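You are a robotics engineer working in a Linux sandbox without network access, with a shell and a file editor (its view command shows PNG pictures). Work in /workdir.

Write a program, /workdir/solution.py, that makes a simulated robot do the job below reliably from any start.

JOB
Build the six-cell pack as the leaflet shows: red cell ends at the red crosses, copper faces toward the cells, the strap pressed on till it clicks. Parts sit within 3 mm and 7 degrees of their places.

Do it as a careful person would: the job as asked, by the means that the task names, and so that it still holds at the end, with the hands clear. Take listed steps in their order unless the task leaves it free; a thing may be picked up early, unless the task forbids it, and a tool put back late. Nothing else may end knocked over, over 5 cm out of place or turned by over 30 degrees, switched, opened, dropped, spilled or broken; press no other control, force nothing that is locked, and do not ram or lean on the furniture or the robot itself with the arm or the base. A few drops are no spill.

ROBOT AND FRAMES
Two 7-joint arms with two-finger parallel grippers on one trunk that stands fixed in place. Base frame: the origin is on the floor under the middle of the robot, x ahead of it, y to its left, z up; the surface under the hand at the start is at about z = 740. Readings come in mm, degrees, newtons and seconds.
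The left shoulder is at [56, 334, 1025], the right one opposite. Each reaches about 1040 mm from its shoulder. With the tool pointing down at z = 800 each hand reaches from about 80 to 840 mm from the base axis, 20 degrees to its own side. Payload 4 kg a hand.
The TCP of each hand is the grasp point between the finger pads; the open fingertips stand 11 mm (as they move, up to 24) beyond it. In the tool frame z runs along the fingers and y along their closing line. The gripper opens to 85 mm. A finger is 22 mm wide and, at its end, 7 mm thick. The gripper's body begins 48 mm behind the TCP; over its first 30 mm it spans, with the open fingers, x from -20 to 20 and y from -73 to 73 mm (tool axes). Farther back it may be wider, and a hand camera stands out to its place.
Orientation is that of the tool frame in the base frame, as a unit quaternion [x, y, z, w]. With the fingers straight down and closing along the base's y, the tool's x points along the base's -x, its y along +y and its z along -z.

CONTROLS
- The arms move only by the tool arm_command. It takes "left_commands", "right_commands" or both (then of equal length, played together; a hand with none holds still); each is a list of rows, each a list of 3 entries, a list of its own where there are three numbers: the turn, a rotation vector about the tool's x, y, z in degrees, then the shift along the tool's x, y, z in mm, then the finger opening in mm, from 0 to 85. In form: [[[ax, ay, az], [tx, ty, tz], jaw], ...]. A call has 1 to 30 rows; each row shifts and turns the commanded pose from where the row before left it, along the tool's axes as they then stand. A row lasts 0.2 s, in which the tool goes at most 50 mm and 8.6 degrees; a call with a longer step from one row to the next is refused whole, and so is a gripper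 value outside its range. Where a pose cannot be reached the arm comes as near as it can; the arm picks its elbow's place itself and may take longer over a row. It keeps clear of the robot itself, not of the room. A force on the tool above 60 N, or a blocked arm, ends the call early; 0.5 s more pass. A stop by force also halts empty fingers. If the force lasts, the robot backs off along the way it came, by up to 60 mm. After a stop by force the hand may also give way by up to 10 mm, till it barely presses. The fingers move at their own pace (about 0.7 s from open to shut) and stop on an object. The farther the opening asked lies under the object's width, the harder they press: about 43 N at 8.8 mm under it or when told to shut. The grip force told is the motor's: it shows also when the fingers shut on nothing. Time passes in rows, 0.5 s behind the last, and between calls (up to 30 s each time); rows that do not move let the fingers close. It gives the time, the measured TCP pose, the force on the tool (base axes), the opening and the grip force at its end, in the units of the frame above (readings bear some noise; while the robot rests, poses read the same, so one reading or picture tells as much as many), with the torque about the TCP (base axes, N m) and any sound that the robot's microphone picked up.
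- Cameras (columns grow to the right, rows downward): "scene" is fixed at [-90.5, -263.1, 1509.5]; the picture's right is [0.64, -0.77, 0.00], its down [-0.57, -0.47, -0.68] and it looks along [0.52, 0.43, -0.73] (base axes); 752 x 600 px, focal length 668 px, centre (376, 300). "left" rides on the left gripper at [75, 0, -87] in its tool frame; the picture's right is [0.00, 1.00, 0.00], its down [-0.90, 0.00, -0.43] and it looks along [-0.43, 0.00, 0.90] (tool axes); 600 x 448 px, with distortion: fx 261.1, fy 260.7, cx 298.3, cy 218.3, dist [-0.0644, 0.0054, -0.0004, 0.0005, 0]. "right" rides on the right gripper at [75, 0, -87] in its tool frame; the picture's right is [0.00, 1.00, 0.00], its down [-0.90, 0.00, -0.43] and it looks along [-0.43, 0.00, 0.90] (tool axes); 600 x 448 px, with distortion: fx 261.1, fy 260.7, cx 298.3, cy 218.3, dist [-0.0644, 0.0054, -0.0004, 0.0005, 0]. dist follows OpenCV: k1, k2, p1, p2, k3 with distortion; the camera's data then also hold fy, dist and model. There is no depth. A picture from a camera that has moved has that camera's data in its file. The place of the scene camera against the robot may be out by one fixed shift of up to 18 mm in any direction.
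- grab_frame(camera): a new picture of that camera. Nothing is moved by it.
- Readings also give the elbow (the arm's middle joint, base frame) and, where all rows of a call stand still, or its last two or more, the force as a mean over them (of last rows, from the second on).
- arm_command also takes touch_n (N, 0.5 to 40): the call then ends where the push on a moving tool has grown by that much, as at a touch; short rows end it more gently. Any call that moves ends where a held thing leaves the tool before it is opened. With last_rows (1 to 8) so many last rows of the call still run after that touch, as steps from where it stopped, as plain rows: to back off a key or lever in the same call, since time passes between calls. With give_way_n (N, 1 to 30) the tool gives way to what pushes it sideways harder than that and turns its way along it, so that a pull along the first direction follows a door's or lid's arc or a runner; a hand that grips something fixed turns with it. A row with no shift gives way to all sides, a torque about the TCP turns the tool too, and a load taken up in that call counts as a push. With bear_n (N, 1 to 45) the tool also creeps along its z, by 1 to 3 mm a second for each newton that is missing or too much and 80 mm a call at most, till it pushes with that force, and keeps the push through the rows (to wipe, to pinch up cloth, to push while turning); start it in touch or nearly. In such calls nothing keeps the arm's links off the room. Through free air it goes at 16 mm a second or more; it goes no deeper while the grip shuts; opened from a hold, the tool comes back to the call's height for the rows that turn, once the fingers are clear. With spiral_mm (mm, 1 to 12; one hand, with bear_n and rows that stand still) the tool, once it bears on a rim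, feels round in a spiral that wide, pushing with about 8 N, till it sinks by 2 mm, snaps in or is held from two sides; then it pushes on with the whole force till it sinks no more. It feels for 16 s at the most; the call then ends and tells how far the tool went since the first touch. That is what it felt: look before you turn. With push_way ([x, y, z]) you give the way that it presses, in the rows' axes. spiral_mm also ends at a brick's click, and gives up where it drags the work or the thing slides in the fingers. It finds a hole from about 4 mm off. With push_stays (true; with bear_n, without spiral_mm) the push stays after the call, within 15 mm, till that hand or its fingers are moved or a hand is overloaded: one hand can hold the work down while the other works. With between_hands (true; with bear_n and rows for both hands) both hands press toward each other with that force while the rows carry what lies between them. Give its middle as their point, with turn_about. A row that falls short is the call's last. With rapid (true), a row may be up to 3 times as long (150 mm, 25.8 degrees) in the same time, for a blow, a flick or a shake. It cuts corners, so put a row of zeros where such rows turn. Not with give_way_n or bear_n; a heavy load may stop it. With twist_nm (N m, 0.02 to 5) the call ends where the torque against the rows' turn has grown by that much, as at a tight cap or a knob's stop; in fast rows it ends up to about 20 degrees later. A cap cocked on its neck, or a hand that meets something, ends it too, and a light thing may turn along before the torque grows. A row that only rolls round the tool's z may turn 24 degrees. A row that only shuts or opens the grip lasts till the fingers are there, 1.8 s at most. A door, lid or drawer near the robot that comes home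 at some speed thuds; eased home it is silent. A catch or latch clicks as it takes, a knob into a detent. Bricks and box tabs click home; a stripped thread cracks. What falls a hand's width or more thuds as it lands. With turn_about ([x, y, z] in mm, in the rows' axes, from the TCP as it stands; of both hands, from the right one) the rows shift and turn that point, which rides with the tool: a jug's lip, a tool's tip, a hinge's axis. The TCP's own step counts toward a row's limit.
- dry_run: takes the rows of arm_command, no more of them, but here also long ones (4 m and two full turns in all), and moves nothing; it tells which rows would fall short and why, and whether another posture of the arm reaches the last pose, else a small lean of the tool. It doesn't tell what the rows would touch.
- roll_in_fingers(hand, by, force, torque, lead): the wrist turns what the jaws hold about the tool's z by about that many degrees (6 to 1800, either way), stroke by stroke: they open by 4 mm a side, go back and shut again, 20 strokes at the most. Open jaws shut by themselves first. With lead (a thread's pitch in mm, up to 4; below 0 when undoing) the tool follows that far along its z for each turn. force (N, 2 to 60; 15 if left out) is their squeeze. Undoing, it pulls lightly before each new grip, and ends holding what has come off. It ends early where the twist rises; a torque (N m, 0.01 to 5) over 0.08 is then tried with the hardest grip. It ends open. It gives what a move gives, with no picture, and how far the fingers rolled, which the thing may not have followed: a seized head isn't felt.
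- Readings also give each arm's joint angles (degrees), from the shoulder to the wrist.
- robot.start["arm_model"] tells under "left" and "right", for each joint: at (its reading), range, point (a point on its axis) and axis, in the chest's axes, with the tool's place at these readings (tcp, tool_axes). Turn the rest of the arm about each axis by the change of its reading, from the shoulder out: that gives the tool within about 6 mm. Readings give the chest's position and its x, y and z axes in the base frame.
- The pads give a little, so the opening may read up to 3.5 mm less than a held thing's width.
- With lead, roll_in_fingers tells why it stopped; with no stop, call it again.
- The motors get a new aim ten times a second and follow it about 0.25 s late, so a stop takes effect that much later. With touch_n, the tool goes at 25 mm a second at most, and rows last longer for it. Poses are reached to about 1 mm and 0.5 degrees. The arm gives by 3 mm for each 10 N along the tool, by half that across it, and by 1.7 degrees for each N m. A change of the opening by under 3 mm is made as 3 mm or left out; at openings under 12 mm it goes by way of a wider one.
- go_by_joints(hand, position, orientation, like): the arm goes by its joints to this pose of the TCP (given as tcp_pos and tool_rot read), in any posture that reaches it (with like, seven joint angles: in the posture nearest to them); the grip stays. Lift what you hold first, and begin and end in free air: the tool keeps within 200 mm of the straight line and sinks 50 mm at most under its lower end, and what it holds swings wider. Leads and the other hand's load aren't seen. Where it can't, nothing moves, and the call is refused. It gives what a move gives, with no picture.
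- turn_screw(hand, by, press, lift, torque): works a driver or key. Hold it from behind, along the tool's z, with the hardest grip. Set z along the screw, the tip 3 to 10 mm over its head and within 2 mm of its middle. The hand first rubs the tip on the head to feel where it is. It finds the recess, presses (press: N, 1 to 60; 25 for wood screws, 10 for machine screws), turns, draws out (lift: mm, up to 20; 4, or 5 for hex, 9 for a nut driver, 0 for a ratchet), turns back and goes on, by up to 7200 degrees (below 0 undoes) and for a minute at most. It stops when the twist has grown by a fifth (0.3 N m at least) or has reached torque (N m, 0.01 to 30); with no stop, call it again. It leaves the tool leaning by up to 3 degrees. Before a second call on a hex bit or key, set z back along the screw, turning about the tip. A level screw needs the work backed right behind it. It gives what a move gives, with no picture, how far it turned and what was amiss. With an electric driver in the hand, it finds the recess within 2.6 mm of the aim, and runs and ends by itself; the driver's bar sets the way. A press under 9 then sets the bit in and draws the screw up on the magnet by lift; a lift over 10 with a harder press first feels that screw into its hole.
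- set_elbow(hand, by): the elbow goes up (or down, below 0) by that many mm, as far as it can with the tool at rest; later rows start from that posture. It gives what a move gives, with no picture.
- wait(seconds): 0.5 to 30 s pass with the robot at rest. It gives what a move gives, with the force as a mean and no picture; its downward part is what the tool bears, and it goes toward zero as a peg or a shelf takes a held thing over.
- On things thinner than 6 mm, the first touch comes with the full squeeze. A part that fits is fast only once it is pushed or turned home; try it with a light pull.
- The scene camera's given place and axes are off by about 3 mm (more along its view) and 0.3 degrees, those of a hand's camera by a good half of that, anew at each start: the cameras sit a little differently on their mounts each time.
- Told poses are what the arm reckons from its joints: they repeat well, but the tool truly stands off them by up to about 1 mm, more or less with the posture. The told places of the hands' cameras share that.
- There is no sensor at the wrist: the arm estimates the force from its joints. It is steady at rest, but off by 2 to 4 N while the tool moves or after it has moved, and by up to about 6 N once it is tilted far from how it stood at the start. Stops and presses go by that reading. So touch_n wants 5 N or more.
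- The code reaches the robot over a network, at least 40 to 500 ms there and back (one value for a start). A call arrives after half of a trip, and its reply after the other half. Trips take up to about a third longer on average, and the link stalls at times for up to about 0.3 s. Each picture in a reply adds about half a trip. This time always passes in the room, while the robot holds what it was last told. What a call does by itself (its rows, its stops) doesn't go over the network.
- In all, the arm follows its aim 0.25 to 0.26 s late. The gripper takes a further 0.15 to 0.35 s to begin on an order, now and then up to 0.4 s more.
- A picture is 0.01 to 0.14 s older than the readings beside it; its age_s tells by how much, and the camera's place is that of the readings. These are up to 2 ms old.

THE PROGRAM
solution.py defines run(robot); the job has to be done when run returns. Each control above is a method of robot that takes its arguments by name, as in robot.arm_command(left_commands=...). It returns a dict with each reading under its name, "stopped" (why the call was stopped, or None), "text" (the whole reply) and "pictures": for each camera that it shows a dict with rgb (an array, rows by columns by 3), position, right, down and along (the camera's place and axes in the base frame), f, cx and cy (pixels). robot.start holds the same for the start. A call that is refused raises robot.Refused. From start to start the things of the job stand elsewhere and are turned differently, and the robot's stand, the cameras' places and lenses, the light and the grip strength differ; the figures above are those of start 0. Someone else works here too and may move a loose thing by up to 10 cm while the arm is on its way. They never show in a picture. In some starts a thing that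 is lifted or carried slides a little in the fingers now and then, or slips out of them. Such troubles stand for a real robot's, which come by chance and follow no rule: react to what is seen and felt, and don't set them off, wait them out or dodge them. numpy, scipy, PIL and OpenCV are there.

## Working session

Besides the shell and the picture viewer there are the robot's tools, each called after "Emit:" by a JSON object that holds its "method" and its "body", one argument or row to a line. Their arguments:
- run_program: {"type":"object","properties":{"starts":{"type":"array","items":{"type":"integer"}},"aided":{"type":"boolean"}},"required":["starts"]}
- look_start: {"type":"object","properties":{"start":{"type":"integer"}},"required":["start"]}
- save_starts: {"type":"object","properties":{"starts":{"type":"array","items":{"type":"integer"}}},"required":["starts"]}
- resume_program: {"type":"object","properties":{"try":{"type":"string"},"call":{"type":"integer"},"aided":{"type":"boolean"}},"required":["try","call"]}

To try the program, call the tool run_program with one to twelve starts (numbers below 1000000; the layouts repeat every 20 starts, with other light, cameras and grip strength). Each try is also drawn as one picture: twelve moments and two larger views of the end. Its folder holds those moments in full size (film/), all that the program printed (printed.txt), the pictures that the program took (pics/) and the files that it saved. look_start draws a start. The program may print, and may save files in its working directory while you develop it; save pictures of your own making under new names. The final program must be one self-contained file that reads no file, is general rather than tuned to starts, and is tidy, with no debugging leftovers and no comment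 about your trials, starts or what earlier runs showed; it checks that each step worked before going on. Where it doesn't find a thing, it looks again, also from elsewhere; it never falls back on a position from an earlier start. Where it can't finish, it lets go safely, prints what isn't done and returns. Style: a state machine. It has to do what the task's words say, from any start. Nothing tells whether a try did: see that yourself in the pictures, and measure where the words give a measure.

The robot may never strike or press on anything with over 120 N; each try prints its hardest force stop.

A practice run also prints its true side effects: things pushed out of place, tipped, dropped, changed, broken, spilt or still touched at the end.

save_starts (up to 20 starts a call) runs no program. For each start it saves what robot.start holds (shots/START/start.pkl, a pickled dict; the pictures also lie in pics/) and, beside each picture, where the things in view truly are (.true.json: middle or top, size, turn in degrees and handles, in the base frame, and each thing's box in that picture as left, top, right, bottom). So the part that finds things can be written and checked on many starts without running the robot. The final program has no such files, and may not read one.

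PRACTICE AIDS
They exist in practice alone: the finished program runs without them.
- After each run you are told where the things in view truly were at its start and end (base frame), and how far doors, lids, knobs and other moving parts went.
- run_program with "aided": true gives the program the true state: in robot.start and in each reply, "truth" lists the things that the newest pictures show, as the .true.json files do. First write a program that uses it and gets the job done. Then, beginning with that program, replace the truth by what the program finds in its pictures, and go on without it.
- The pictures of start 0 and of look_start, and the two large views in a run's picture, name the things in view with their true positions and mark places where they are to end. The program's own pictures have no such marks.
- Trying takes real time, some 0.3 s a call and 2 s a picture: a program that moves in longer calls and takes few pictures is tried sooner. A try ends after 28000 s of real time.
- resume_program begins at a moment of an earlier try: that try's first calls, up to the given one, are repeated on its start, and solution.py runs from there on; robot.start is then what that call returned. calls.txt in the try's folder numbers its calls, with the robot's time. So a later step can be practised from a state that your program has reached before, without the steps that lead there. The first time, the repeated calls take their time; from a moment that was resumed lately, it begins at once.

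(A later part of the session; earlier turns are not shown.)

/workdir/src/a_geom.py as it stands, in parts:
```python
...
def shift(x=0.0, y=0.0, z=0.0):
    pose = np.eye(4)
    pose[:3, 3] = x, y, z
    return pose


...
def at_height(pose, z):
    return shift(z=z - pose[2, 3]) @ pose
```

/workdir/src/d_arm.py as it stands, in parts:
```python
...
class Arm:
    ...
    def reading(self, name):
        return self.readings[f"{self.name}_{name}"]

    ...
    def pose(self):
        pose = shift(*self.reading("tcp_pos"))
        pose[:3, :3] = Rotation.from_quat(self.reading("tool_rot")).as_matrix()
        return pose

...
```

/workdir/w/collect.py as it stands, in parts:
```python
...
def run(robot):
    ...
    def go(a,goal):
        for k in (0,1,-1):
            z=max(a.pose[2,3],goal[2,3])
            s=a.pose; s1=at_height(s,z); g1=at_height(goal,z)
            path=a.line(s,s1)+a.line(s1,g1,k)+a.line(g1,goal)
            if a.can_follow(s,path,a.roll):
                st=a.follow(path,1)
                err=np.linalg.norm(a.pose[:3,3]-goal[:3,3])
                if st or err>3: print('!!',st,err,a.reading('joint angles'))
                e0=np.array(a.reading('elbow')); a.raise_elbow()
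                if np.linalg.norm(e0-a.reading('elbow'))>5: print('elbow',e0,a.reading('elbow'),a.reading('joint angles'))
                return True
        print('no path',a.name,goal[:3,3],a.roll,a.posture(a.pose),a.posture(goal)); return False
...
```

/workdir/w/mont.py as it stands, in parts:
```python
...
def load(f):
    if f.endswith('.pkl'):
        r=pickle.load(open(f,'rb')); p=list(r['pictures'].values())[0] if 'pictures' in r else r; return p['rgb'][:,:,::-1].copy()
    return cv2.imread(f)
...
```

Emit:
{"method": "run_program", "body": {
  "starts": [8,12],
  "aided": true
}}

```text
start 8: the program ran to its end; ended at 198 s after 152 calls; force stops 0; side effects: none; picture: runs/007_start8/film.png
truly, at the start (base frame, mm): green cell middle [442.0, 166.0, 759.0], turned -88.0 degrees; green cell middle [443.0, 120.0, 759.0], turned -88.0 degrees; green cell middle [445.0, 74.0, 759.0], turned -88.0 degrees; green cell middle [447.0, 28.0, 759.0], turned -88.0 degrees; green cell middle [449.0, -18.0, 759.0], turned -88.0 degrees; green cell middle [451.0, -60.0, 759.0], turned -88.0 degrees; cell link middle [441.0, 291.0, 749.0], turned -138.0 degrees; cell link middle [363.0, 244.0, 758.0], turned 149.0 degrees; cell link middle [312.0, 124.0, 758.0], turned 160.0 degrees; cell link middle [503.0, 150.0, 758.0], turned 93.0 degrees; cell link middle [607.0, -138.0, 758.0], turned -81.0 degrees; red terminal middle [319.0, 53.0, 759.0], turned 154.0 degrees; black terminal middle [356.0, -104.0, 759.0], turned 142.0 degrees; cell strap middle [370.0, 36.0, 749.0], turned -89.0 degrees; aerial tube middle [536.0, 339.0, 797.0], turned -90.0 degrees; body post middle [488.0, 339.0, 778.0], turned -90.0 degrees
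truly, at the end (base frame, mm): green cell middle [442.0, 166.0, 759.0], turned -88.0 degrees; green cell middle [443.0, 120.0, 759.0], turned -88.0 degrees; green cell middle [445.0, 74.0, 759.0], turned -88.0 degrees; green cell middle [447.0, 28.0, 759.0], turned -88.0 degrees; green cell middle [449.0, -18.0, 759.0], turned -88.0 degrees; green cell middle [451.0, -60.0, 759.0], turned -88.0 degrees; cell link middle [441.0, 291.0, 749.0], turned -138.0 degrees; cell link middle [363.0, 244.0, 758.0], turned 149.0 degrees; cell link middle [312.0, 124.0, 758.0], turned 160.0 degrees; cell link middle [503.0, 150.0, 758.0], turned 93.0 degrees; cell link middle [607.0, -138.0, 758.0], turned -81.0 degrees; red terminal middle [319.0, 53.0, 759.0], turned 154.0 degrees; black terminal middle [356.0, -104.0, 759.0], turned 142.0 degrees; cell strap middle [370.0, 36.0, 749.0], turned -89.0 degrees; cell cradle middle [562.0, 40.0, 759.0], turned -90.0 degrees; cell board middle [446.0, 53.0, 746.0], turned -88.0 degrees
no path right [ 547. -188.  885.] -47.0 (array([ 341.94905404,  -50.6220021 , 1155.96313808]), -45.36259907167906) (array([ 295.47314311, -264.26575961, 1367.11246487]), -163.13210888981823)
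no path right [567. -88. 885.] -47.0 (array([ 341.94905404,  -50.6220021 , 1155.96313808]), -45.36259907167906) (array([ 315.03461504, -211.19304014, 1336.67650765]), -153.94467620454566)
no path right [ 336. -194.  885.] -47.0 (array([ 341.94905404,  -50.6220021 , 1155.96313808]), -45.36259907167906) (array([ 153.42393666, -287.87917667, 1432.68076343]), -152.78812859608504)
no path right [386. -14. 885.] -47.0 (array([ 341.94905404,  -50.6220021 , 1155.96313808]), -45.36259907167906) (array([ 210.58853974, -187.52125056, 1389.43209106]), -135.3103749678847)
no path right [ 330. -520. 1060.] -47.0 (array([ 341.94905404,  -50.6220021 , 1155.96313808]), -45.36259907167906) (array([  78.44690162, -347.15082861, 1445.13950581]), 145.50595364008845)
elbow [ 282.8  506.  1335. ] [243.9, 378.9, 1400.2] [-13.2, 27.1, -21.7, 86.0, 10.6, 68.9, 149.3]
!! None 138.30730277176258 [-8.0, 27.8, -23.9, 84.9, 11.8, 69.8, 147.4]
!! None 308.602106279267 [-8.1, 27.8, -24.0, 85.0, 11.7, 69.7, 147.5]
!! None 362.7688795914005 [-8.1, 27.8, -24.0, 85.0, 11.7, 69.7, 147.5]
!! None 235.74829797900986 [-8.1, 27.8, -24.0, 85.0, 11.7, 69.7, 147.5]
!! None 269.2508310107882 [0.0, 21.7, -28.7, 95.3, 11.0, 65.8, 137.4]
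!! None 218.64951406303192 [-0.2, 21.6, -28.8, 95.5, 10.9, 65.6, 137.5]
!! None 228.50078774481278 [-0.2, 21.6, -28.8, 95.5, 10.9, 65.6, 137.5]
!! None 208.25851723278927 [-0.2, 21.6, -28.8, 95.5, 10.9, 65.6, 137.5]
!! None 245.15221801974377 [0.0, 21.5, -28.5, 95.5, 10.8, 65.6, 136.5]
!! None 225.52937724385262 [0.0, 21.5, -28.5, 95.5, 10.8, 65.6, 136.6]
!! None 31.784430150625635 [22.4, 23.0, -33.5, 116.3, 17.4, 45.7, 111.0]
!! None 118.39383429891947 [5.1, 26.3, -31.3, 110.5, 18.2, 48.0, 133.9]
!! None 69.80752108476565 [-3.7, 31.5, -30.5, 101.6, 19.4, 52.2, 144.7]
!! None 260.9603992946056 [0.4, 30.4, -30.8, 103.7, 19.5, 51.2, 139.9]
!! None 160.20530577980242 [13.3, 23.9, -32.3, 114.5, 17.6, 46.4, 124.8]
!! None 44.457732735712 [12.1, 24.6, -32.2, 113.5, 17.7, 46.8, 126.1]
!! None 447.2504667409527 [12.5, 24.4, -31.9, 113.6, 17.6, 46.7, 125.0]

start 12: the program ran to its end; ended at 282 s after 158 calls; force stops 0; side effects: none; picture: runs/007_start12/film.png
truly, at the start (base frame, mm): green cell middle [440.0, 46.0, 759.0], turned -88.0 degrees; green cell middle [442.0, 0.0, 759.0], turned -88.0 degrees; green cell middle [444.0, -46.0, 759.0], turned -88.0 degrees; green cell middle [445.0, -92.0, 759.0], turned -88.0 degrees; green cell middle [447.0, -138.0, 759.0], turned -88.0 degrees; green cell middle [449.0, -181.0, 759.0], turned -88.0 degrees; cell link middle [371.0, 158.0, 758.0], turned -177.0 degrees; cell link middle [518.0, 80.0, 758.0], turned 14.0 degrees; cell link middle [447.0, 194.0, 750.0], turned -152.0 degrees; cell link middle [631.0, 128.0, 758.0], turned 93.0 degrees; cell link middle [318.0, -276.0, 758.0], turned 173.0 degrees; red terminal middle [501.0, 14.0, 759.0], turned 100.0 degrees; black terminal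 middle [304.0, -156.0, 759.0], turned 116.0 degrees; cell strap middle [355.0, 6.0, 749.0], turned 85.0 degrees; aerial tube middle [536.0, 239.0, 797.0], turned -90.0 degrees; body post middle [488.0, 299.0, 778.0], turned -90.0 degrees
truly, at the end (base frame, mm): green cell middle [440.0, 46.0, 759.0], turned -88.0 degrees; green cell middle [442.0, 0.0, 759.0], turned -88.0 degrees; green cell middle [444.0, -46.0, 759.0], turned -88.0 degrees; green cell middle [445.0, -92.0, 759.0], turned -88.0 degrees; green cell middle [447.0, -138.0, 759.0], turned -88.0 degrees; green cell middle [449.0, -181.0, 759.0], turned -88.0 degrees; cell link middle [371.0, 158.0, 758.0], turned -177.0 degrees; cell link middle [518.0, 80.0, 758.0], turned 14.0 degrees; cell link middle [447.0, 194.0, 750.0], turned -152.0 degrees; cell link middle [631.0, 128.0, 758.0], turned 93.0 degrees; cell link middle [318.0, -276.0, 758.0], turned 173.0 degrees; red terminal middle [501.0, 14.0, 759.0], turned 100.0 degrees; black terminal middle [304.0, -156.0, 759.0], turned 116.0 degrees; cell strap middle [355.0, 6.0, 749.0], turned 85.0 degrees; buffer brace middle [328.0, 475.0, 748.0], turned 0.0 degrees; yellow lamp lens middle [408.0, -529.0, 746.0], turned -90.0 degrees
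no path left [ 587. -105.  835.] 152.5 (array([  79.52124144,  333.82615438, 1445.11099181]), 157.23122276640206) (array([ 349.82583846,   92.07537371, 1205.64771128]), 140.27575570670382)
elbow [ 289.9  316.1 1377. ] [226.1, 264.1, 1406.0] [23.6, 25.5, -24.9, 109.8, 14.2, 47.7, 123.7]
```

```bash
cd /workdir; ls runs; python3 -c "
import pickle,glob,numpy as np
d=pickle.load(open(sorted(glob.glob('runs/*start8/data.pkl'))[-1],'rb'))
for v in d['data']: print(v['hand'],str(v['tag'])[:12],v['q'],round(v['roll'][0]),round(v['roll'][1][1]))
"
```

```text
002_start1
003_start0
004_start0
005_start0
006_start0
007_start12
007_start8
right survey [-14.6, 27.2, -23.9, 86.1, 11.4, 69.1, 149.1] -149 -158
right survey [6.6, 33.4, -28.2, 77.1, 15.6, 73.4, 144.3] -144 -156
right survey [27.1, 45.6, -27.0, 54.4, 19.1, 83.7, 131.2] -131 -141
right survey [32.1, 27.9, -31.7, 87.0, 15.3, 69.5, 113.9] -114 -127
right survey [9.6, 11.5, -30.5, 108.6, 6.5, 61.7, 137.0] -137 -143
right survey [-13.2, 3.0, -15.4, 116.7, 0.7, 60.5, 157.6] -158 -157
right calib [22.8, 54.8, -20.1, 61.8, 18.2, 66.2, 137.5] -138 -147
right calib [31.5, 62.1, -20.0, 44.9, 17.9, 74.9, 134.0] -134 -142
right calib [44.2, 44.0, -2.7, 90.9, 37.7, 32.9, 104.5] -104 -107
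right calib [52.7, 58.8, 36.6, 55.9, -31.8, 73.9, -112.0] 112 129
right calib [32.2, 50.8, -3.5, 66.1, 2.7, 63.0, 54.5] -54 -56
right calib [46.2, 70.8, 6.1, 26.9, 12.5, 99.8, 47.0] -47 -45
left survey [-13.2, 27.2, -21.8, 86.0, 10.7, 68.9, 149.3] 149 158
left survey [-8.1, 27.8, -24.0, 85.0, 11.7, 69.7, 147.5] 148 157
left survey [-8.1, 27.8, -24.0, 85.0, 11.7, 69.7, 147.5] 148 157
left survey [-8.1, 27.8, -24.0, 85.0, 11.7, 69.7, 147.5] 148 157
left survey [-8.1, 27.8, -24.0, 85.0, 11.7, 69.7, 147.5] 148 157
left survey [-21.8, 3.3, -24.5, 116.7, 1.6, 60.3, 156.8] 157 158
left calib [-0.2, 21.6, -28.8, 95.5, 10.9, 65.6, 137.5] 138 148
left calib [-0.2, 21.6, -28.8, 95.5, 10.9, 65.6, 137.5] 138 148
left calib [-0.2, 21.6, -28.8, 95.5, 10.9, 65.7, 137.5] 138 148
left calib [-0.2, 21.6, -28.8, 95.5, 10.9, 65.6, 137.5] 138 148
left calib [0.0, 21.5, -28.5, 95.5, 10.8, 65.6, 136.6] 137 147
left calib [0.0, 21.5, -28.5, 95.5, 10.8, 65.6, 136.6] 137 147
left ('cell link' [-1.7, 25.3, -29.0, 111.5, 17.0, 47.3, 143.3] 143 159
left ('cell link' [-25.1, 22.0, -21.2, 114.8, 10.9, 45.1, 147.5] 148 158
left ('cell link' [6.4, 20.4, -32.3, 120.1, 15.9, 43.8, 131.1] 131 147
left ('cell link' [-21.6, 13.4, -23.3, 128.2, 8.1, 39.8, 142.7] 143 151
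left ('cell link' [22.3, 23.0, -33.4, 116.3, 17.4, 45.7, 111.1] 111 129
left ('cell link' [-6.3, 17.4, -34.8, 124.8, 15.0, 41.6, 141.3] 141 157
left ('cell link' [4.9, 26.2, -31.4, 110.7, 18.1, 47.8, 133.9] 134 151
left ('cell link' [-3.6, 31.4, -30.5, 101.7, 19.5, 52.1, 144.6] 145 162
left ('red termin [0.2, 30.5, -30.9, 103.7, 19.4, 51.1, 140.0] 140 158
left ('red termin [5.9, 21.8, -34.2, 118.3, 17.2, 44.7, 129.3] 129 147
left ('cell strap [13.2, 23.9, -32.3, 114.5, 17.6, 46.4, 124.8] 125 142
left ('cell strap [12.2, 24.5, -32.2, 113.5, 17.8, 46.8, 126.0] 126 144
```

```bash
cd /workdir; python3 - <<'EOF'
s=open('w/collect.py').read()
s=s.replace("""        for k in (0,1,-1):
            z=max(a.pose[2,3],goal[2,3])
            s=a.pose; s1=at_height(s,z); g1=at_height(goal,z)
""","""        for v,k in itertools.product((0,1,2),(0,1,-1)):
            z=max(a.pose[2,3],goal[2,3])
            s=a.pose; s1=at_height(s,z); g1=at_height(goal,z)
            if v==1: s1=s; g1=goal
            if v==2: s1=shift(-80,a.side*80,40)@s; g1=shift(-80,a.side*80,40)@goal
""").replace("if np.linalg.norm(e0-a.reading('elbow'))>5","if 0")
open('w/collect.py','w').write(s)
EOF
cat src/a_geom.py src/d_arm.py w/collect.py > solution.py
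```

```text
(no output)
```

Emit:
{"method": "run_program", "body": {
  "starts": [2,5,6,7,8,13,17,18],
  "aided": true
}}

```text
start 2: the program ran to its end; ended at 245 s after 170 calls; force stops 0; side effects: none; picture: runs/008_start2/film.png
truly, at the start (base frame, mm): green cell middle [401.0, 93.0, 759.0], turned -92.0 degrees; green cell middle [399.0, 47.0, 759.0], turned -92.0 degrees; green cell middle [398.0, 1.0, 759.0], turned -92.0 degrees; green cell middle [396.0, -45.0, 759.0], turned -92.0 degrees; green cell middle [395.0, -91.0, 759.0], turned -92.0 degrees; green cell middle [393.0, -133.0, 759.0], turned -92.0 degrees; cell link middle [293.0, 175.0, 758.0], turned -9.0 degrees; cell link middle [479.0, 135.0, 758.0], turned -175.0 degrees; cell link middle [369.0, 209.0, 758.0], turned -82.0 degrees; cell link middle [569.0, 123.0, 745.0], turned -145.0 degrees; cell link middle [488.0, -277.0, 758.0], turned -33.0 degrees; red terminal middle [575.0, -38.0, 759.0], turned 31.0 degrees; black terminal middle [251.0, -6.0, 759.0], turned -38.0 degrees; cell strap middle [326.0, -22.0, 749.0], turned 94.0 degrees; terminal board middle [462.0, -205.0, 746.0], turned -90.0 degrees; cell cradle middle [512.0, -10.0, 759.0], turned -90.0 degrees
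truly, at the end (base frame, mm): green cell middle [401.0, 93.0, 759.0], turned -92.0 degrees; green cell middle [399.0, 47.0, 759.0], turned -92.0 degrees; green cell middle [398.0, 1.0, 759.0], turned -92.0 degrees; green cell middle [396.0, -45.0, 759.0], turned -92.0 degrees; green cell middle [395.0, -91.0, 759.0], turned -92.0 degrees; green cell middle [393.0, -133.0, 759.0], turned -92.0 degrees; cell link middle [293.0, 175.0, 758.0], turned -9.0 degrees; cell link middle [479.0, 135.0, 758.0], turned -175.0 degrees; cell link middle [369.0, 209.0, 758.0], turned -82.0 degrees; cell link middle [569.0, 123.0, 745.0], turned -145.0 degrees; cell link middle [488.0, -277.0, 758.0], turned -33.0 degrees; red terminal middle [575.0, -38.0, 759.0], turned 31.0 degrees; black terminal middle [251.0, -6.0, 759.0], turned -38.0 degrees; cell strap middle [326.0, -22.0, 749.0], turned 94.0 degrees; pack strap middle [338.0, 503.0, 749.0], turned -90.0 degrees; white lamp lens middle [358.0, -551.0, 746.0], turned -90.0 degrees

start 5: the program ran to its end; ended at 224 s after 155 calls; force stops 0; side effects: none; picture: runs/008_start5/film.png
truly, at the start (base frame, mm): green cell middle [528.0, 216.0, 759.0], turned -92.0 degrees; green cell middle [526.0, 170.0, 759.0], turned -92.0 degrees; green cell middle [525.0, 124.0, 759.0], turned -92.0 degrees; green cell middle [524.0, 78.0, 759.0], turned -92.0 degrees; green cell middle [523.0, 32.0, 759.0], turned -92.0 degrees; green cell middle [521.0, -10.0, 759.0], turned -92.0 degrees; cell link middle [359.0, 218.0, 758.0], turned -71.0 degrees; cell link middle [461.0, 276.0, 762.0], turned 175.0 degrees; cell link middle [660.0, 226.0, 758.0], turned 175.0 degrees; cell link middle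 [431.0, 175.0, 758.0], turned 115.0 degrees; cell link middle [528.0, -109.0, 766.0], turned 147.0 degrees; red terminal middle [653.0, -79.0, 759.0], turned -33.0 degrees; black terminal middle [675.0, 73.0, 759.0], turned 90.0 degrees; cell strap middle [381.0, 28.0, 749.0], turned 78.0 degrees; terminal board middle [502.0, -117.0, 746.0], turned -123.0 degrees; reflector middle [528.0, -230.0, 746.0], turned -90.0 degrees
truly, at the end (base frame, mm): green cell middle [528.0, 216.0, 759.0], turned -92.0 degrees; green cell middle [526.0, 170.0, 759.0], turned -92.0 degrees; green cell middle [525.0, 124.0, 759.0], turned -92.0 degrees; green cell middle [524.0, 78.0, 759.0], turned -92.0 degrees; green cell middle [523.0, 32.0, 759.0], turned -92.0 degrees; green cell middle [521.0, -10.0, 759.0], turned -92.0 degrees; cell link middle [359.0, 218.0, 758.0], turned -71.0 degrees; cell link middle [461.0, 276.0, 762.0], turned 175.0 degrees; cell link middle [660.0, 226.0, 758.0], turned 175.0 degrees; cell link middle [431.0, 175.0, 758.0], turned 115.0 degrees; cell link middle [528.0, -109.0, 766.0], turned 147.0 degrees; red terminal middle [653.0, -79.0, 759.0], turned -33.0 degrees; black terminal middle [675.0, 73.0, 759.0], turned 90.0 degrees; cell strap middle [381.0, 28.0, 749.0], turned 78.0 degrees; steering servo middle [418.0, 463.0, 762.0], turned -90.0 degrees; buffer brace middle [378.0, 625.0, 748.0], turned 0.0 degrees
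!! None 3.3421549934136614 [-28.7, 2.9, 7.6, 101.3, -0.7, 75.7, -143.6]

start 6: the program ran to its end; ended at 240 s after 162 calls; force stops 0; side effects: none; picture: runs/008_start6/film.png
truly, at the start (base frame, mm): green cell middle [529.0, 151.0, 759.0], turned -91.0 degrees; green cell middle [528.0, 105.0, 759.0], turned -91.0 degrees; green cell middle [528.0, 59.0, 759.0], turned -91.0 degrees; green cell middle [527.0, 13.0, 759.0], turned -91.0 degrees; green cell middle [527.0, -33.0, 759.0], turned -91.0 degrees; green cell middle [526.0, -76.0, 759.0], turned -91.0 degrees; cell link middle [446.0, 182.0, 758.0], turned 119.0 degrees; cell link middle [401.0, 68.0, 758.0], turned 72.0 degrees; cell link middle [358.0, 198.0, 758.0], turned -73.0 degrees; cell link middle [588.0, 213.0, 747.0], turned 129.0 degrees; cell link middle [391.0, -45.0, 758.0], turned 66.0 degrees; red terminal middle [669.0, -226.0, 759.0], turned -126.0 degrees; black terminal middle [656.0, -197.0, 745.0], turned -57.0 degrees; cell strap middle [460.0, 31.0, 749.0], turned -96.0 degrees; body post middle [538.0, 339.0, 778.0], turned -90.0 degrees; aerial tube middle [586.0, 339.0, 797.0], turned -90.0 degrees
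truly, at the end (base frame, mm): green cell middle [529.0, 151.0, 759.0], turned -91.0 degrees; green cell middle [528.0, 105.0, 759.0], turned -91.0 degrees; green cell middle [528.0, 59.0, 759.0], turned -91.0 degrees; green cell middle [527.0, 13.0, 759.0], turned -91.0 degrees; green cell middle [527.0, -33.0, 759.0], turned -91.0 degrees; green cell middle [526.0, -76.0, 759.0], turned -91.0 degrees; cell link middle [446.0, 182.0, 758.0], turned 119.0 degrees; cell link middle [401.0, 68.0, 758.0], turned 72.0 degrees; cell link middle [358.0, 198.0, 758.0], turned -73.0 degrees; cell link middle [588.0, 213.0, 747.0], turned 129.0 degrees; cell link middle [391.0, -45.0, 758.0], turned 66.0 degrees; red terminal middle [669.0, -226.0, 759.0], turned -126.0 degrees; black terminal middle [656.0, -197.0, 745.0], turned -57.0 degrees; cell strap middle [460.0, 31.0, 749.0], turned -96.0 degrees; steering servo middle [418.0, 413.0, 762.0], turned -90.0 degrees; white lamp lens middle [458.0, -501.0, 746.0], turned -90.0 degrees

start 7: the program ran to its end; ended at 247 s after 170 calls; force stops 0; side effects: none; picture: runs/008_start7/film.png
truly, at the start (base frame, mm): green cell middle [454.0, 142.0, 759.0], turned -84.0 degrees; green cell middle [459.0, 96.0, 759.0], turned -84.0 degrees; green cell middle [464.0, 50.0, 759.0], turned -84.0 degrees; green cell middle [468.0, 4.0, 759.0], turned -84.0 degrees; green cell middle [473.0, -41.0, 759.0], turned -84.0 degrees; green cell middle [477.0, -83.0, 759.0], turned -84.0 degrees; cell link middle [454.0, 181.0, 750.0], turned -2.0 degrees; cell link middle [377.0, 118.0, 758.0], turned -5.0 degrees; cell link middle [505.0, 272.0, 763.0], turned -102.0 degrees; cell link middle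 [412.0, 251.0, 766.0], turned -122.0 degrees; cell link middle [592.0, -223.0, 745.0], turned -173.0 degrees; red terminal middle [603.0, -277.0, 759.0], turned -142.0 degrees; black terminal middle [462.0, -231.0, 759.0], turned 171.0 degrees; cell strap middle [333.0, -92.0, 749.0], turned 83.0 degrees; aerial tube middle [536.0, 339.0, 797.0], turned -90.0 degrees; tall blue damper stay middle [600.0, 341.0, 774.0], turned -90.0 degrees
truly, at the end (base frame, mm): green cell middle [454.0, 142.0, 759.0], turned -84.0 degrees; green cell middle [459.0, 96.0, 759.0], turned -84.0 degrees; green cell middle [464.0, 50.0, 759.0], turned -84.0 degrees; green cell middle [468.0, 4.0, 759.0], turned -84.0 degrees; green cell middle [473.0, -41.0, 759.0], turned -84.0 degrees; green cell middle [477.0, -83.0, 759.0], turned -84.0 degrees; cell link middle [454.0, 181.0, 750.0], turned -2.0 degrees; cell link middle [377.0, 118.0, 758.0], turned -5.0 degrees; cell link middle [505.0, 272.0, 763.0], turned -102.0 degrees; cell link middle [412.0, 251.0, 766.0], turned -122.0 degrees; cell link middle [592.0, -223.0, 745.0], turned -173.0 degrees; red terminal middle [603.0, -277.0, 759.0], turned -142.0 degrees; black terminal middle [462.0, -231.0, 759.0], turned 171.0 degrees; cell strap middle [333.0, -92.0, 749.0], turned 83.0 degrees; buffer brace middle [328.0, 575.0, 748.0], turned 0.0 degrees; pack strap middle [388.0, 553.0, 749.0], turned -90.0 degrees

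start 8: the program ran to its end; ended at 271 s after 169 calls; force stops 0; side effects: none; picture: runs/008_start8/film.png
truly, at the start (base frame, mm): green cell middle [442.0, 166.0, 759.0], turned -88.0 degrees; green cell middle [443.0, 120.0, 759.0], turned -88.0 degrees; green cell middle [445.0, 74.0, 759.0], turned -88.0 degrees; green cell middle [447.0, 28.0, 759.0], turned -88.0 degrees; green cell middle [449.0, -18.0, 759.0], turned -88.0 degrees; green cell middle [451.0, -60.0, 759.0], turned -88.0 degrees; cell link middle [441.0, 291.0, 749.0], turned -138.0 degrees; cell link middle [363.0, 244.0, 758.0], turned 149.0 degrees; cell link middle [312.0, 124.0, 758.0], turned 160.0 degrees; cell link middle [503.0, 150.0, 758.0], turned 93.0 degrees; cell link middle [607.0, -138.0, 758.0], turned -81.0 degrees; red terminal middle [319.0, 53.0, 759.0], turned 154.0 degrees; black terminal middle [356.0, -104.0, 759.0], turned 142.0 degrees; cell strap middle [370.0, 36.0, 749.0], turned -89.0 degrees; aerial tube middle [536.0, 339.0, 797.0], turned -90.0 degrees; body post middle [488.0, 339.0, 778.0], turned -90.0 degrees
truly, at the end (base frame, mm): green cell middle [442.0, 166.0, 759.0], turned -88.0 degrees; green cell middle [443.0, 120.0, 759.0], turned -88.0 degrees; green cell middle [445.0, 74.0, 759.0], turned -88.0 degrees; green cell middle [447.0, 28.0, 759.0], turned -88.0 degrees; green cell middle [449.0, -18.0, 759.0], turned -88.0 degrees; green cell middle [451.0, -60.0, 759.0], turned -88.0 degrees; cell link middle [441.0, 291.0, 749.0], turned -138.0 degrees; cell link middle [363.0, 244.0, 758.0], turned 149.0 degrees; cell link middle [312.0, 124.0, 758.0], turned 160.0 degrees; cell link middle [503.0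, 150.0, 758.0], turned 93.0 degrees; cell link middle [607.0, -138.0, 758.0], turned -81.0 degrees; red terminal middle [319.0, 53.0, 759.0], turned 154.0 degrees; black terminal middle [356.0, -104.0, 759.0], turned 142.0 degrees; cell strap middle [370.0, 36.0, 749.0], turned -89.0 degrees; white lamp lens middle [408.0, -501.0, 746.0], turned -90.0 degrees; buffer brace middle [328.0, 575.0, 748.0], turned 0.0 degrees

start 13: the program ran to its end; ended at 251 s after 166 calls; force stops 0; side effects: none; picture: runs/008_start13/film.png
truly, at the start (base frame, mm): green cell middle [397.0, 99.0, 759.0], turned -92.0 degrees; green cell middle [395.0, 53.0, 759.0], turned -92.0 degrees; green cell middle [393.0, 7.0, 759.0], turned -92.0 degrees; green cell middle [391.0, -39.0, 759.0], turned -92.0 degrees; green cell middle [389.0, -85.0, 759.0], turned -92.0 degrees; green cell middle [387.0, -127.0, 759.0], turned -92.0 degrees; cell link middle [465.0, 134.0, 758.0], turned 152.0 degrees; cell link middle [327.0, 192.0, 758.0], turned 68.0 degrees; cell link middle [623.0, 235.0, 758.0], turned 166.0 degrees; cell link middle [543.0, 128.0, 747.0], turned 132.0 degrees; cell link middle [329.0, -243.0, 758.0], turned -122.0 degrees; red terminal middle [537.0, -296.0, 759.0], turned -148.0 degrees; black terminal middle [264.0, -168.0, 759.0], turned 95.0 degrees; cell strap middle [263.0, 5.0, 749.0], turned -97.0 degrees; tall blue damper stay middle [550.0, 291.0, 774.0], turned -90.0 degrees; short red damper stay middle [550.0, 347.0, 767.0], turned -90.0 degrees
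truly, at the end (base frame, mm): green cell middle [397.0, 99.0, 759.0], turned -92.0 degrees; green cell middle [395.0, 53.0, 759.0], turned -92.0 degrees; green cell middle [393.0, 7.0, 759.0], turned -92.0 degrees; green cell middle [391.0, -39.0, 759.0], turned -92.0 degrees; green cell middle [389.0, -85.0, 759.0], turned -92.0 degrees; green cell middle [387.0, -127.0, 759.0], turned -92.0 degrees; cell link middle [465.0, 134.0, 758.0], turned 152.0 degrees; cell link middle [327.0, 192.0, 758.0], turned 68.0 degrees; cell link middle [623.0, 235.0, 758.0], turned 166.0 degrees; cell link middle [543.0, 128.0, 747.0], turned 132.0 degrees; cell link middle [329.0, -243.0, 758.0], turned -122.0 degrees; red terminal middle [537.0, -296.0, 759.0], turned -148.0 degrees; black terminal middle [264.0, -168.0, 759.0], turned 95.0 degrees; cell strap middle [263.0, 5.0, 749.0], turned -97.0 degrees; white lamp lens middle [358.0, -551.0, 746.0], turned -90.0 degrees; pack strap middle [338.0, 503.0, 749.0], turned -90.0 degrees
no path right [294. -78. 885.] -149.5 None (array([ 148.86038168, -236.65664671, 1423.91284981]), -132.45237745117416)

start 17: the program ran to its end; ended at 239 s after 166 calls; force stops 0; side effects: none; picture: runs/008_start17/film.png
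truly, at the start (base frame, mm): green cell middle [459.0, 55.0, 759.0], turned -92.0 degrees; green cell middle [457.0, 9.0, 759.0], turned -92.0 degrees; green cell middle [456.0, -37.0, 759.0], turned -92.0 degrees; green cell middle [454.0, -83.0, 759.0], turned -92.0 degrees; green cell middle [452.0, -129.0, 759.0], turned -92.0 degrees; green cell middle [451.0, -171.0, 759.0], turned -92.0 degrees; cell link middle [311.0, -42.0, 758.0], turned 86.0 degrees; cell link middle [295.0, 113.0, 758.0], turned 114.0 degrees; cell link middle [379.0, 71.0, 758.0], turned 165.0 degrees; cell link middle [635.0, 75.0, 758.0], turned 73.0 degrees; cell link middle [651.0, -311.0, 746.0], turned -79.0 degrees; red terminal middle [516.0, 77.0, 759.0], turned -98.0 degrees; black terminal middle [639.0, -101.0, 759.0], turned -3.0 degrees; cell strap middle [379.0, -100.0, 749.0], turned -89.0 degrees; body post middle [488.0, 239.0, 778.0], turned -90.0 degrees; aerial tube middle [536.0, 239.0, 797.0], turned -90.0 degrees
truly, at the end (base frame, mm): green cell middle [459.0, 55.0, 759.0], turned -92.0 degrees; green cell middle [457.0, 9.0, 759.0], turned -92.0 degrees; green cell middle [456.0, -37.0, 759.0], turned -92.0 degrees; green cell middle [454.0, -83.0, 759.0], turned -92.0 degrees; green cell middle [452.0, -129.0, 759.0], turned -92.0 degrees; green cell middle [451.0, -171.0, 759.0], turned -92.0 degrees; cell link middle [311.0, -42.0, 758.0], turned 86.0 degrees; cell link middle [295.0, 113.0, 758.0], turned 114.0 degrees; cell link middle [379.0, 71.0, 758.0], turned 165.0 degrees; cell link middle [635.0, 75.0, 758.0], turned 73.0 degrees; cell link middle [651.0, -311.0, 746.0], turned -79.0 degrees; red terminal middle [516.0, 77.0, 759.0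], turned -98.0 degrees; black terminal middle [639.0, -101.0, 759.0], turned -3.0 degrees; cell strap middle [379.0, -100.0, 749.0], turned -89.0 degrees; yellow lamp lens middle [408.0, -529.0, 746.0], turned -90.0 degrees; pack strap middle [388.0, 453.0, 749.0], turned -90.0 degrees

start 18: the program ran to its end; ended at 301 s after 169 calls; force stops 0; side effects: none; picture: runs/008_start18/film.png
truly, at the start (base frame, mm): green cell middle [394.0, 95.0, 759.0], turned -87.0 degrees; green cell middle [396.0, 49.0, 759.0], turned -87.0 degrees; green cell middle [399.0, 3.0, 759.0], turned -87.0 degrees; green cell middle [402.0, -43.0, 759.0], turned -87.0 degrees; green cell middle [404.0, -88.0, 759.0], turned -87.0 degrees; green cell middle [407.0, -131.0, 759.0], turned -87.0 degrees; cell link middle [372.0, 232.0, 758.0], turned 179.0 degrees; cell link middle [495.0, 130.0, 758.0], turned -117.0 degrees; cell link middle [349.0, 196.0, 745.0], turned 66.0 degrees; cell link middle [558.0, 144.0, 764.0], turned 82.0 degrees; cell link middle [532.0, -317.0, 758.0], turned -160.0 degrees; red terminal middle [238.0, -50.0, 759.0], turned -170.0 degrees; black terminal middle [482.0, -273.0, 759.0], turned -14.0 degrees; cell strap middle [279.0, 86.0, 749.0], turned -62.0 degrees; terminal board middle [462.0, -205.0, 746.0], turned -90.0 degrees; cell cradle middle [512.0, -10.0, 759.0], turned -90.0 degrees
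truly, at the end (base frame, mm): green cell middle [394.0, 95.0, 759.0], turned -87.0 degrees; green cell middle [396.0, 49.0, 759.0], turned -87.0 degrees; green cell middle [399.0, 3.0, 759.0], turned -87.0 degrees; green cell middle [402.0, -43.0, 759.0], turned -87.0 degrees; green cell middle [404.0, -88.0, 759.0], turned -87.0 degrees; green cell middle [407.0, -131.0, 759.0], turned -87.0 degrees; cell link middle [372.0, 232.0, 758.0], turned 179.0 degrees; cell link middle [495.0, 130.0, 758.0], turned -117.0 degrees; cell link middle [349.0, 196.0, 745.0], turned 66.0 degrees; cell link middle [558.0, 144.0, 764.0], turned 82.0 degrees; cell link middle [532.0, -317.0, 758.0], turned -160.0 degrees; red terminal middle [238.0, -50.0, 759.0], turned -170.0 degrees; black terminal middle [482.0, -273.0, 759.0], turned -14.0 degrees; cell strap middle [279.0, 86.0, 749.0], turned -62.0 degrees; white lamp lens middle [358.0, -551.0, 746.0], turned -90.0 degrees; pack strap middle [338.0, 503.0, 749.0], turned -90.0 degrees
```

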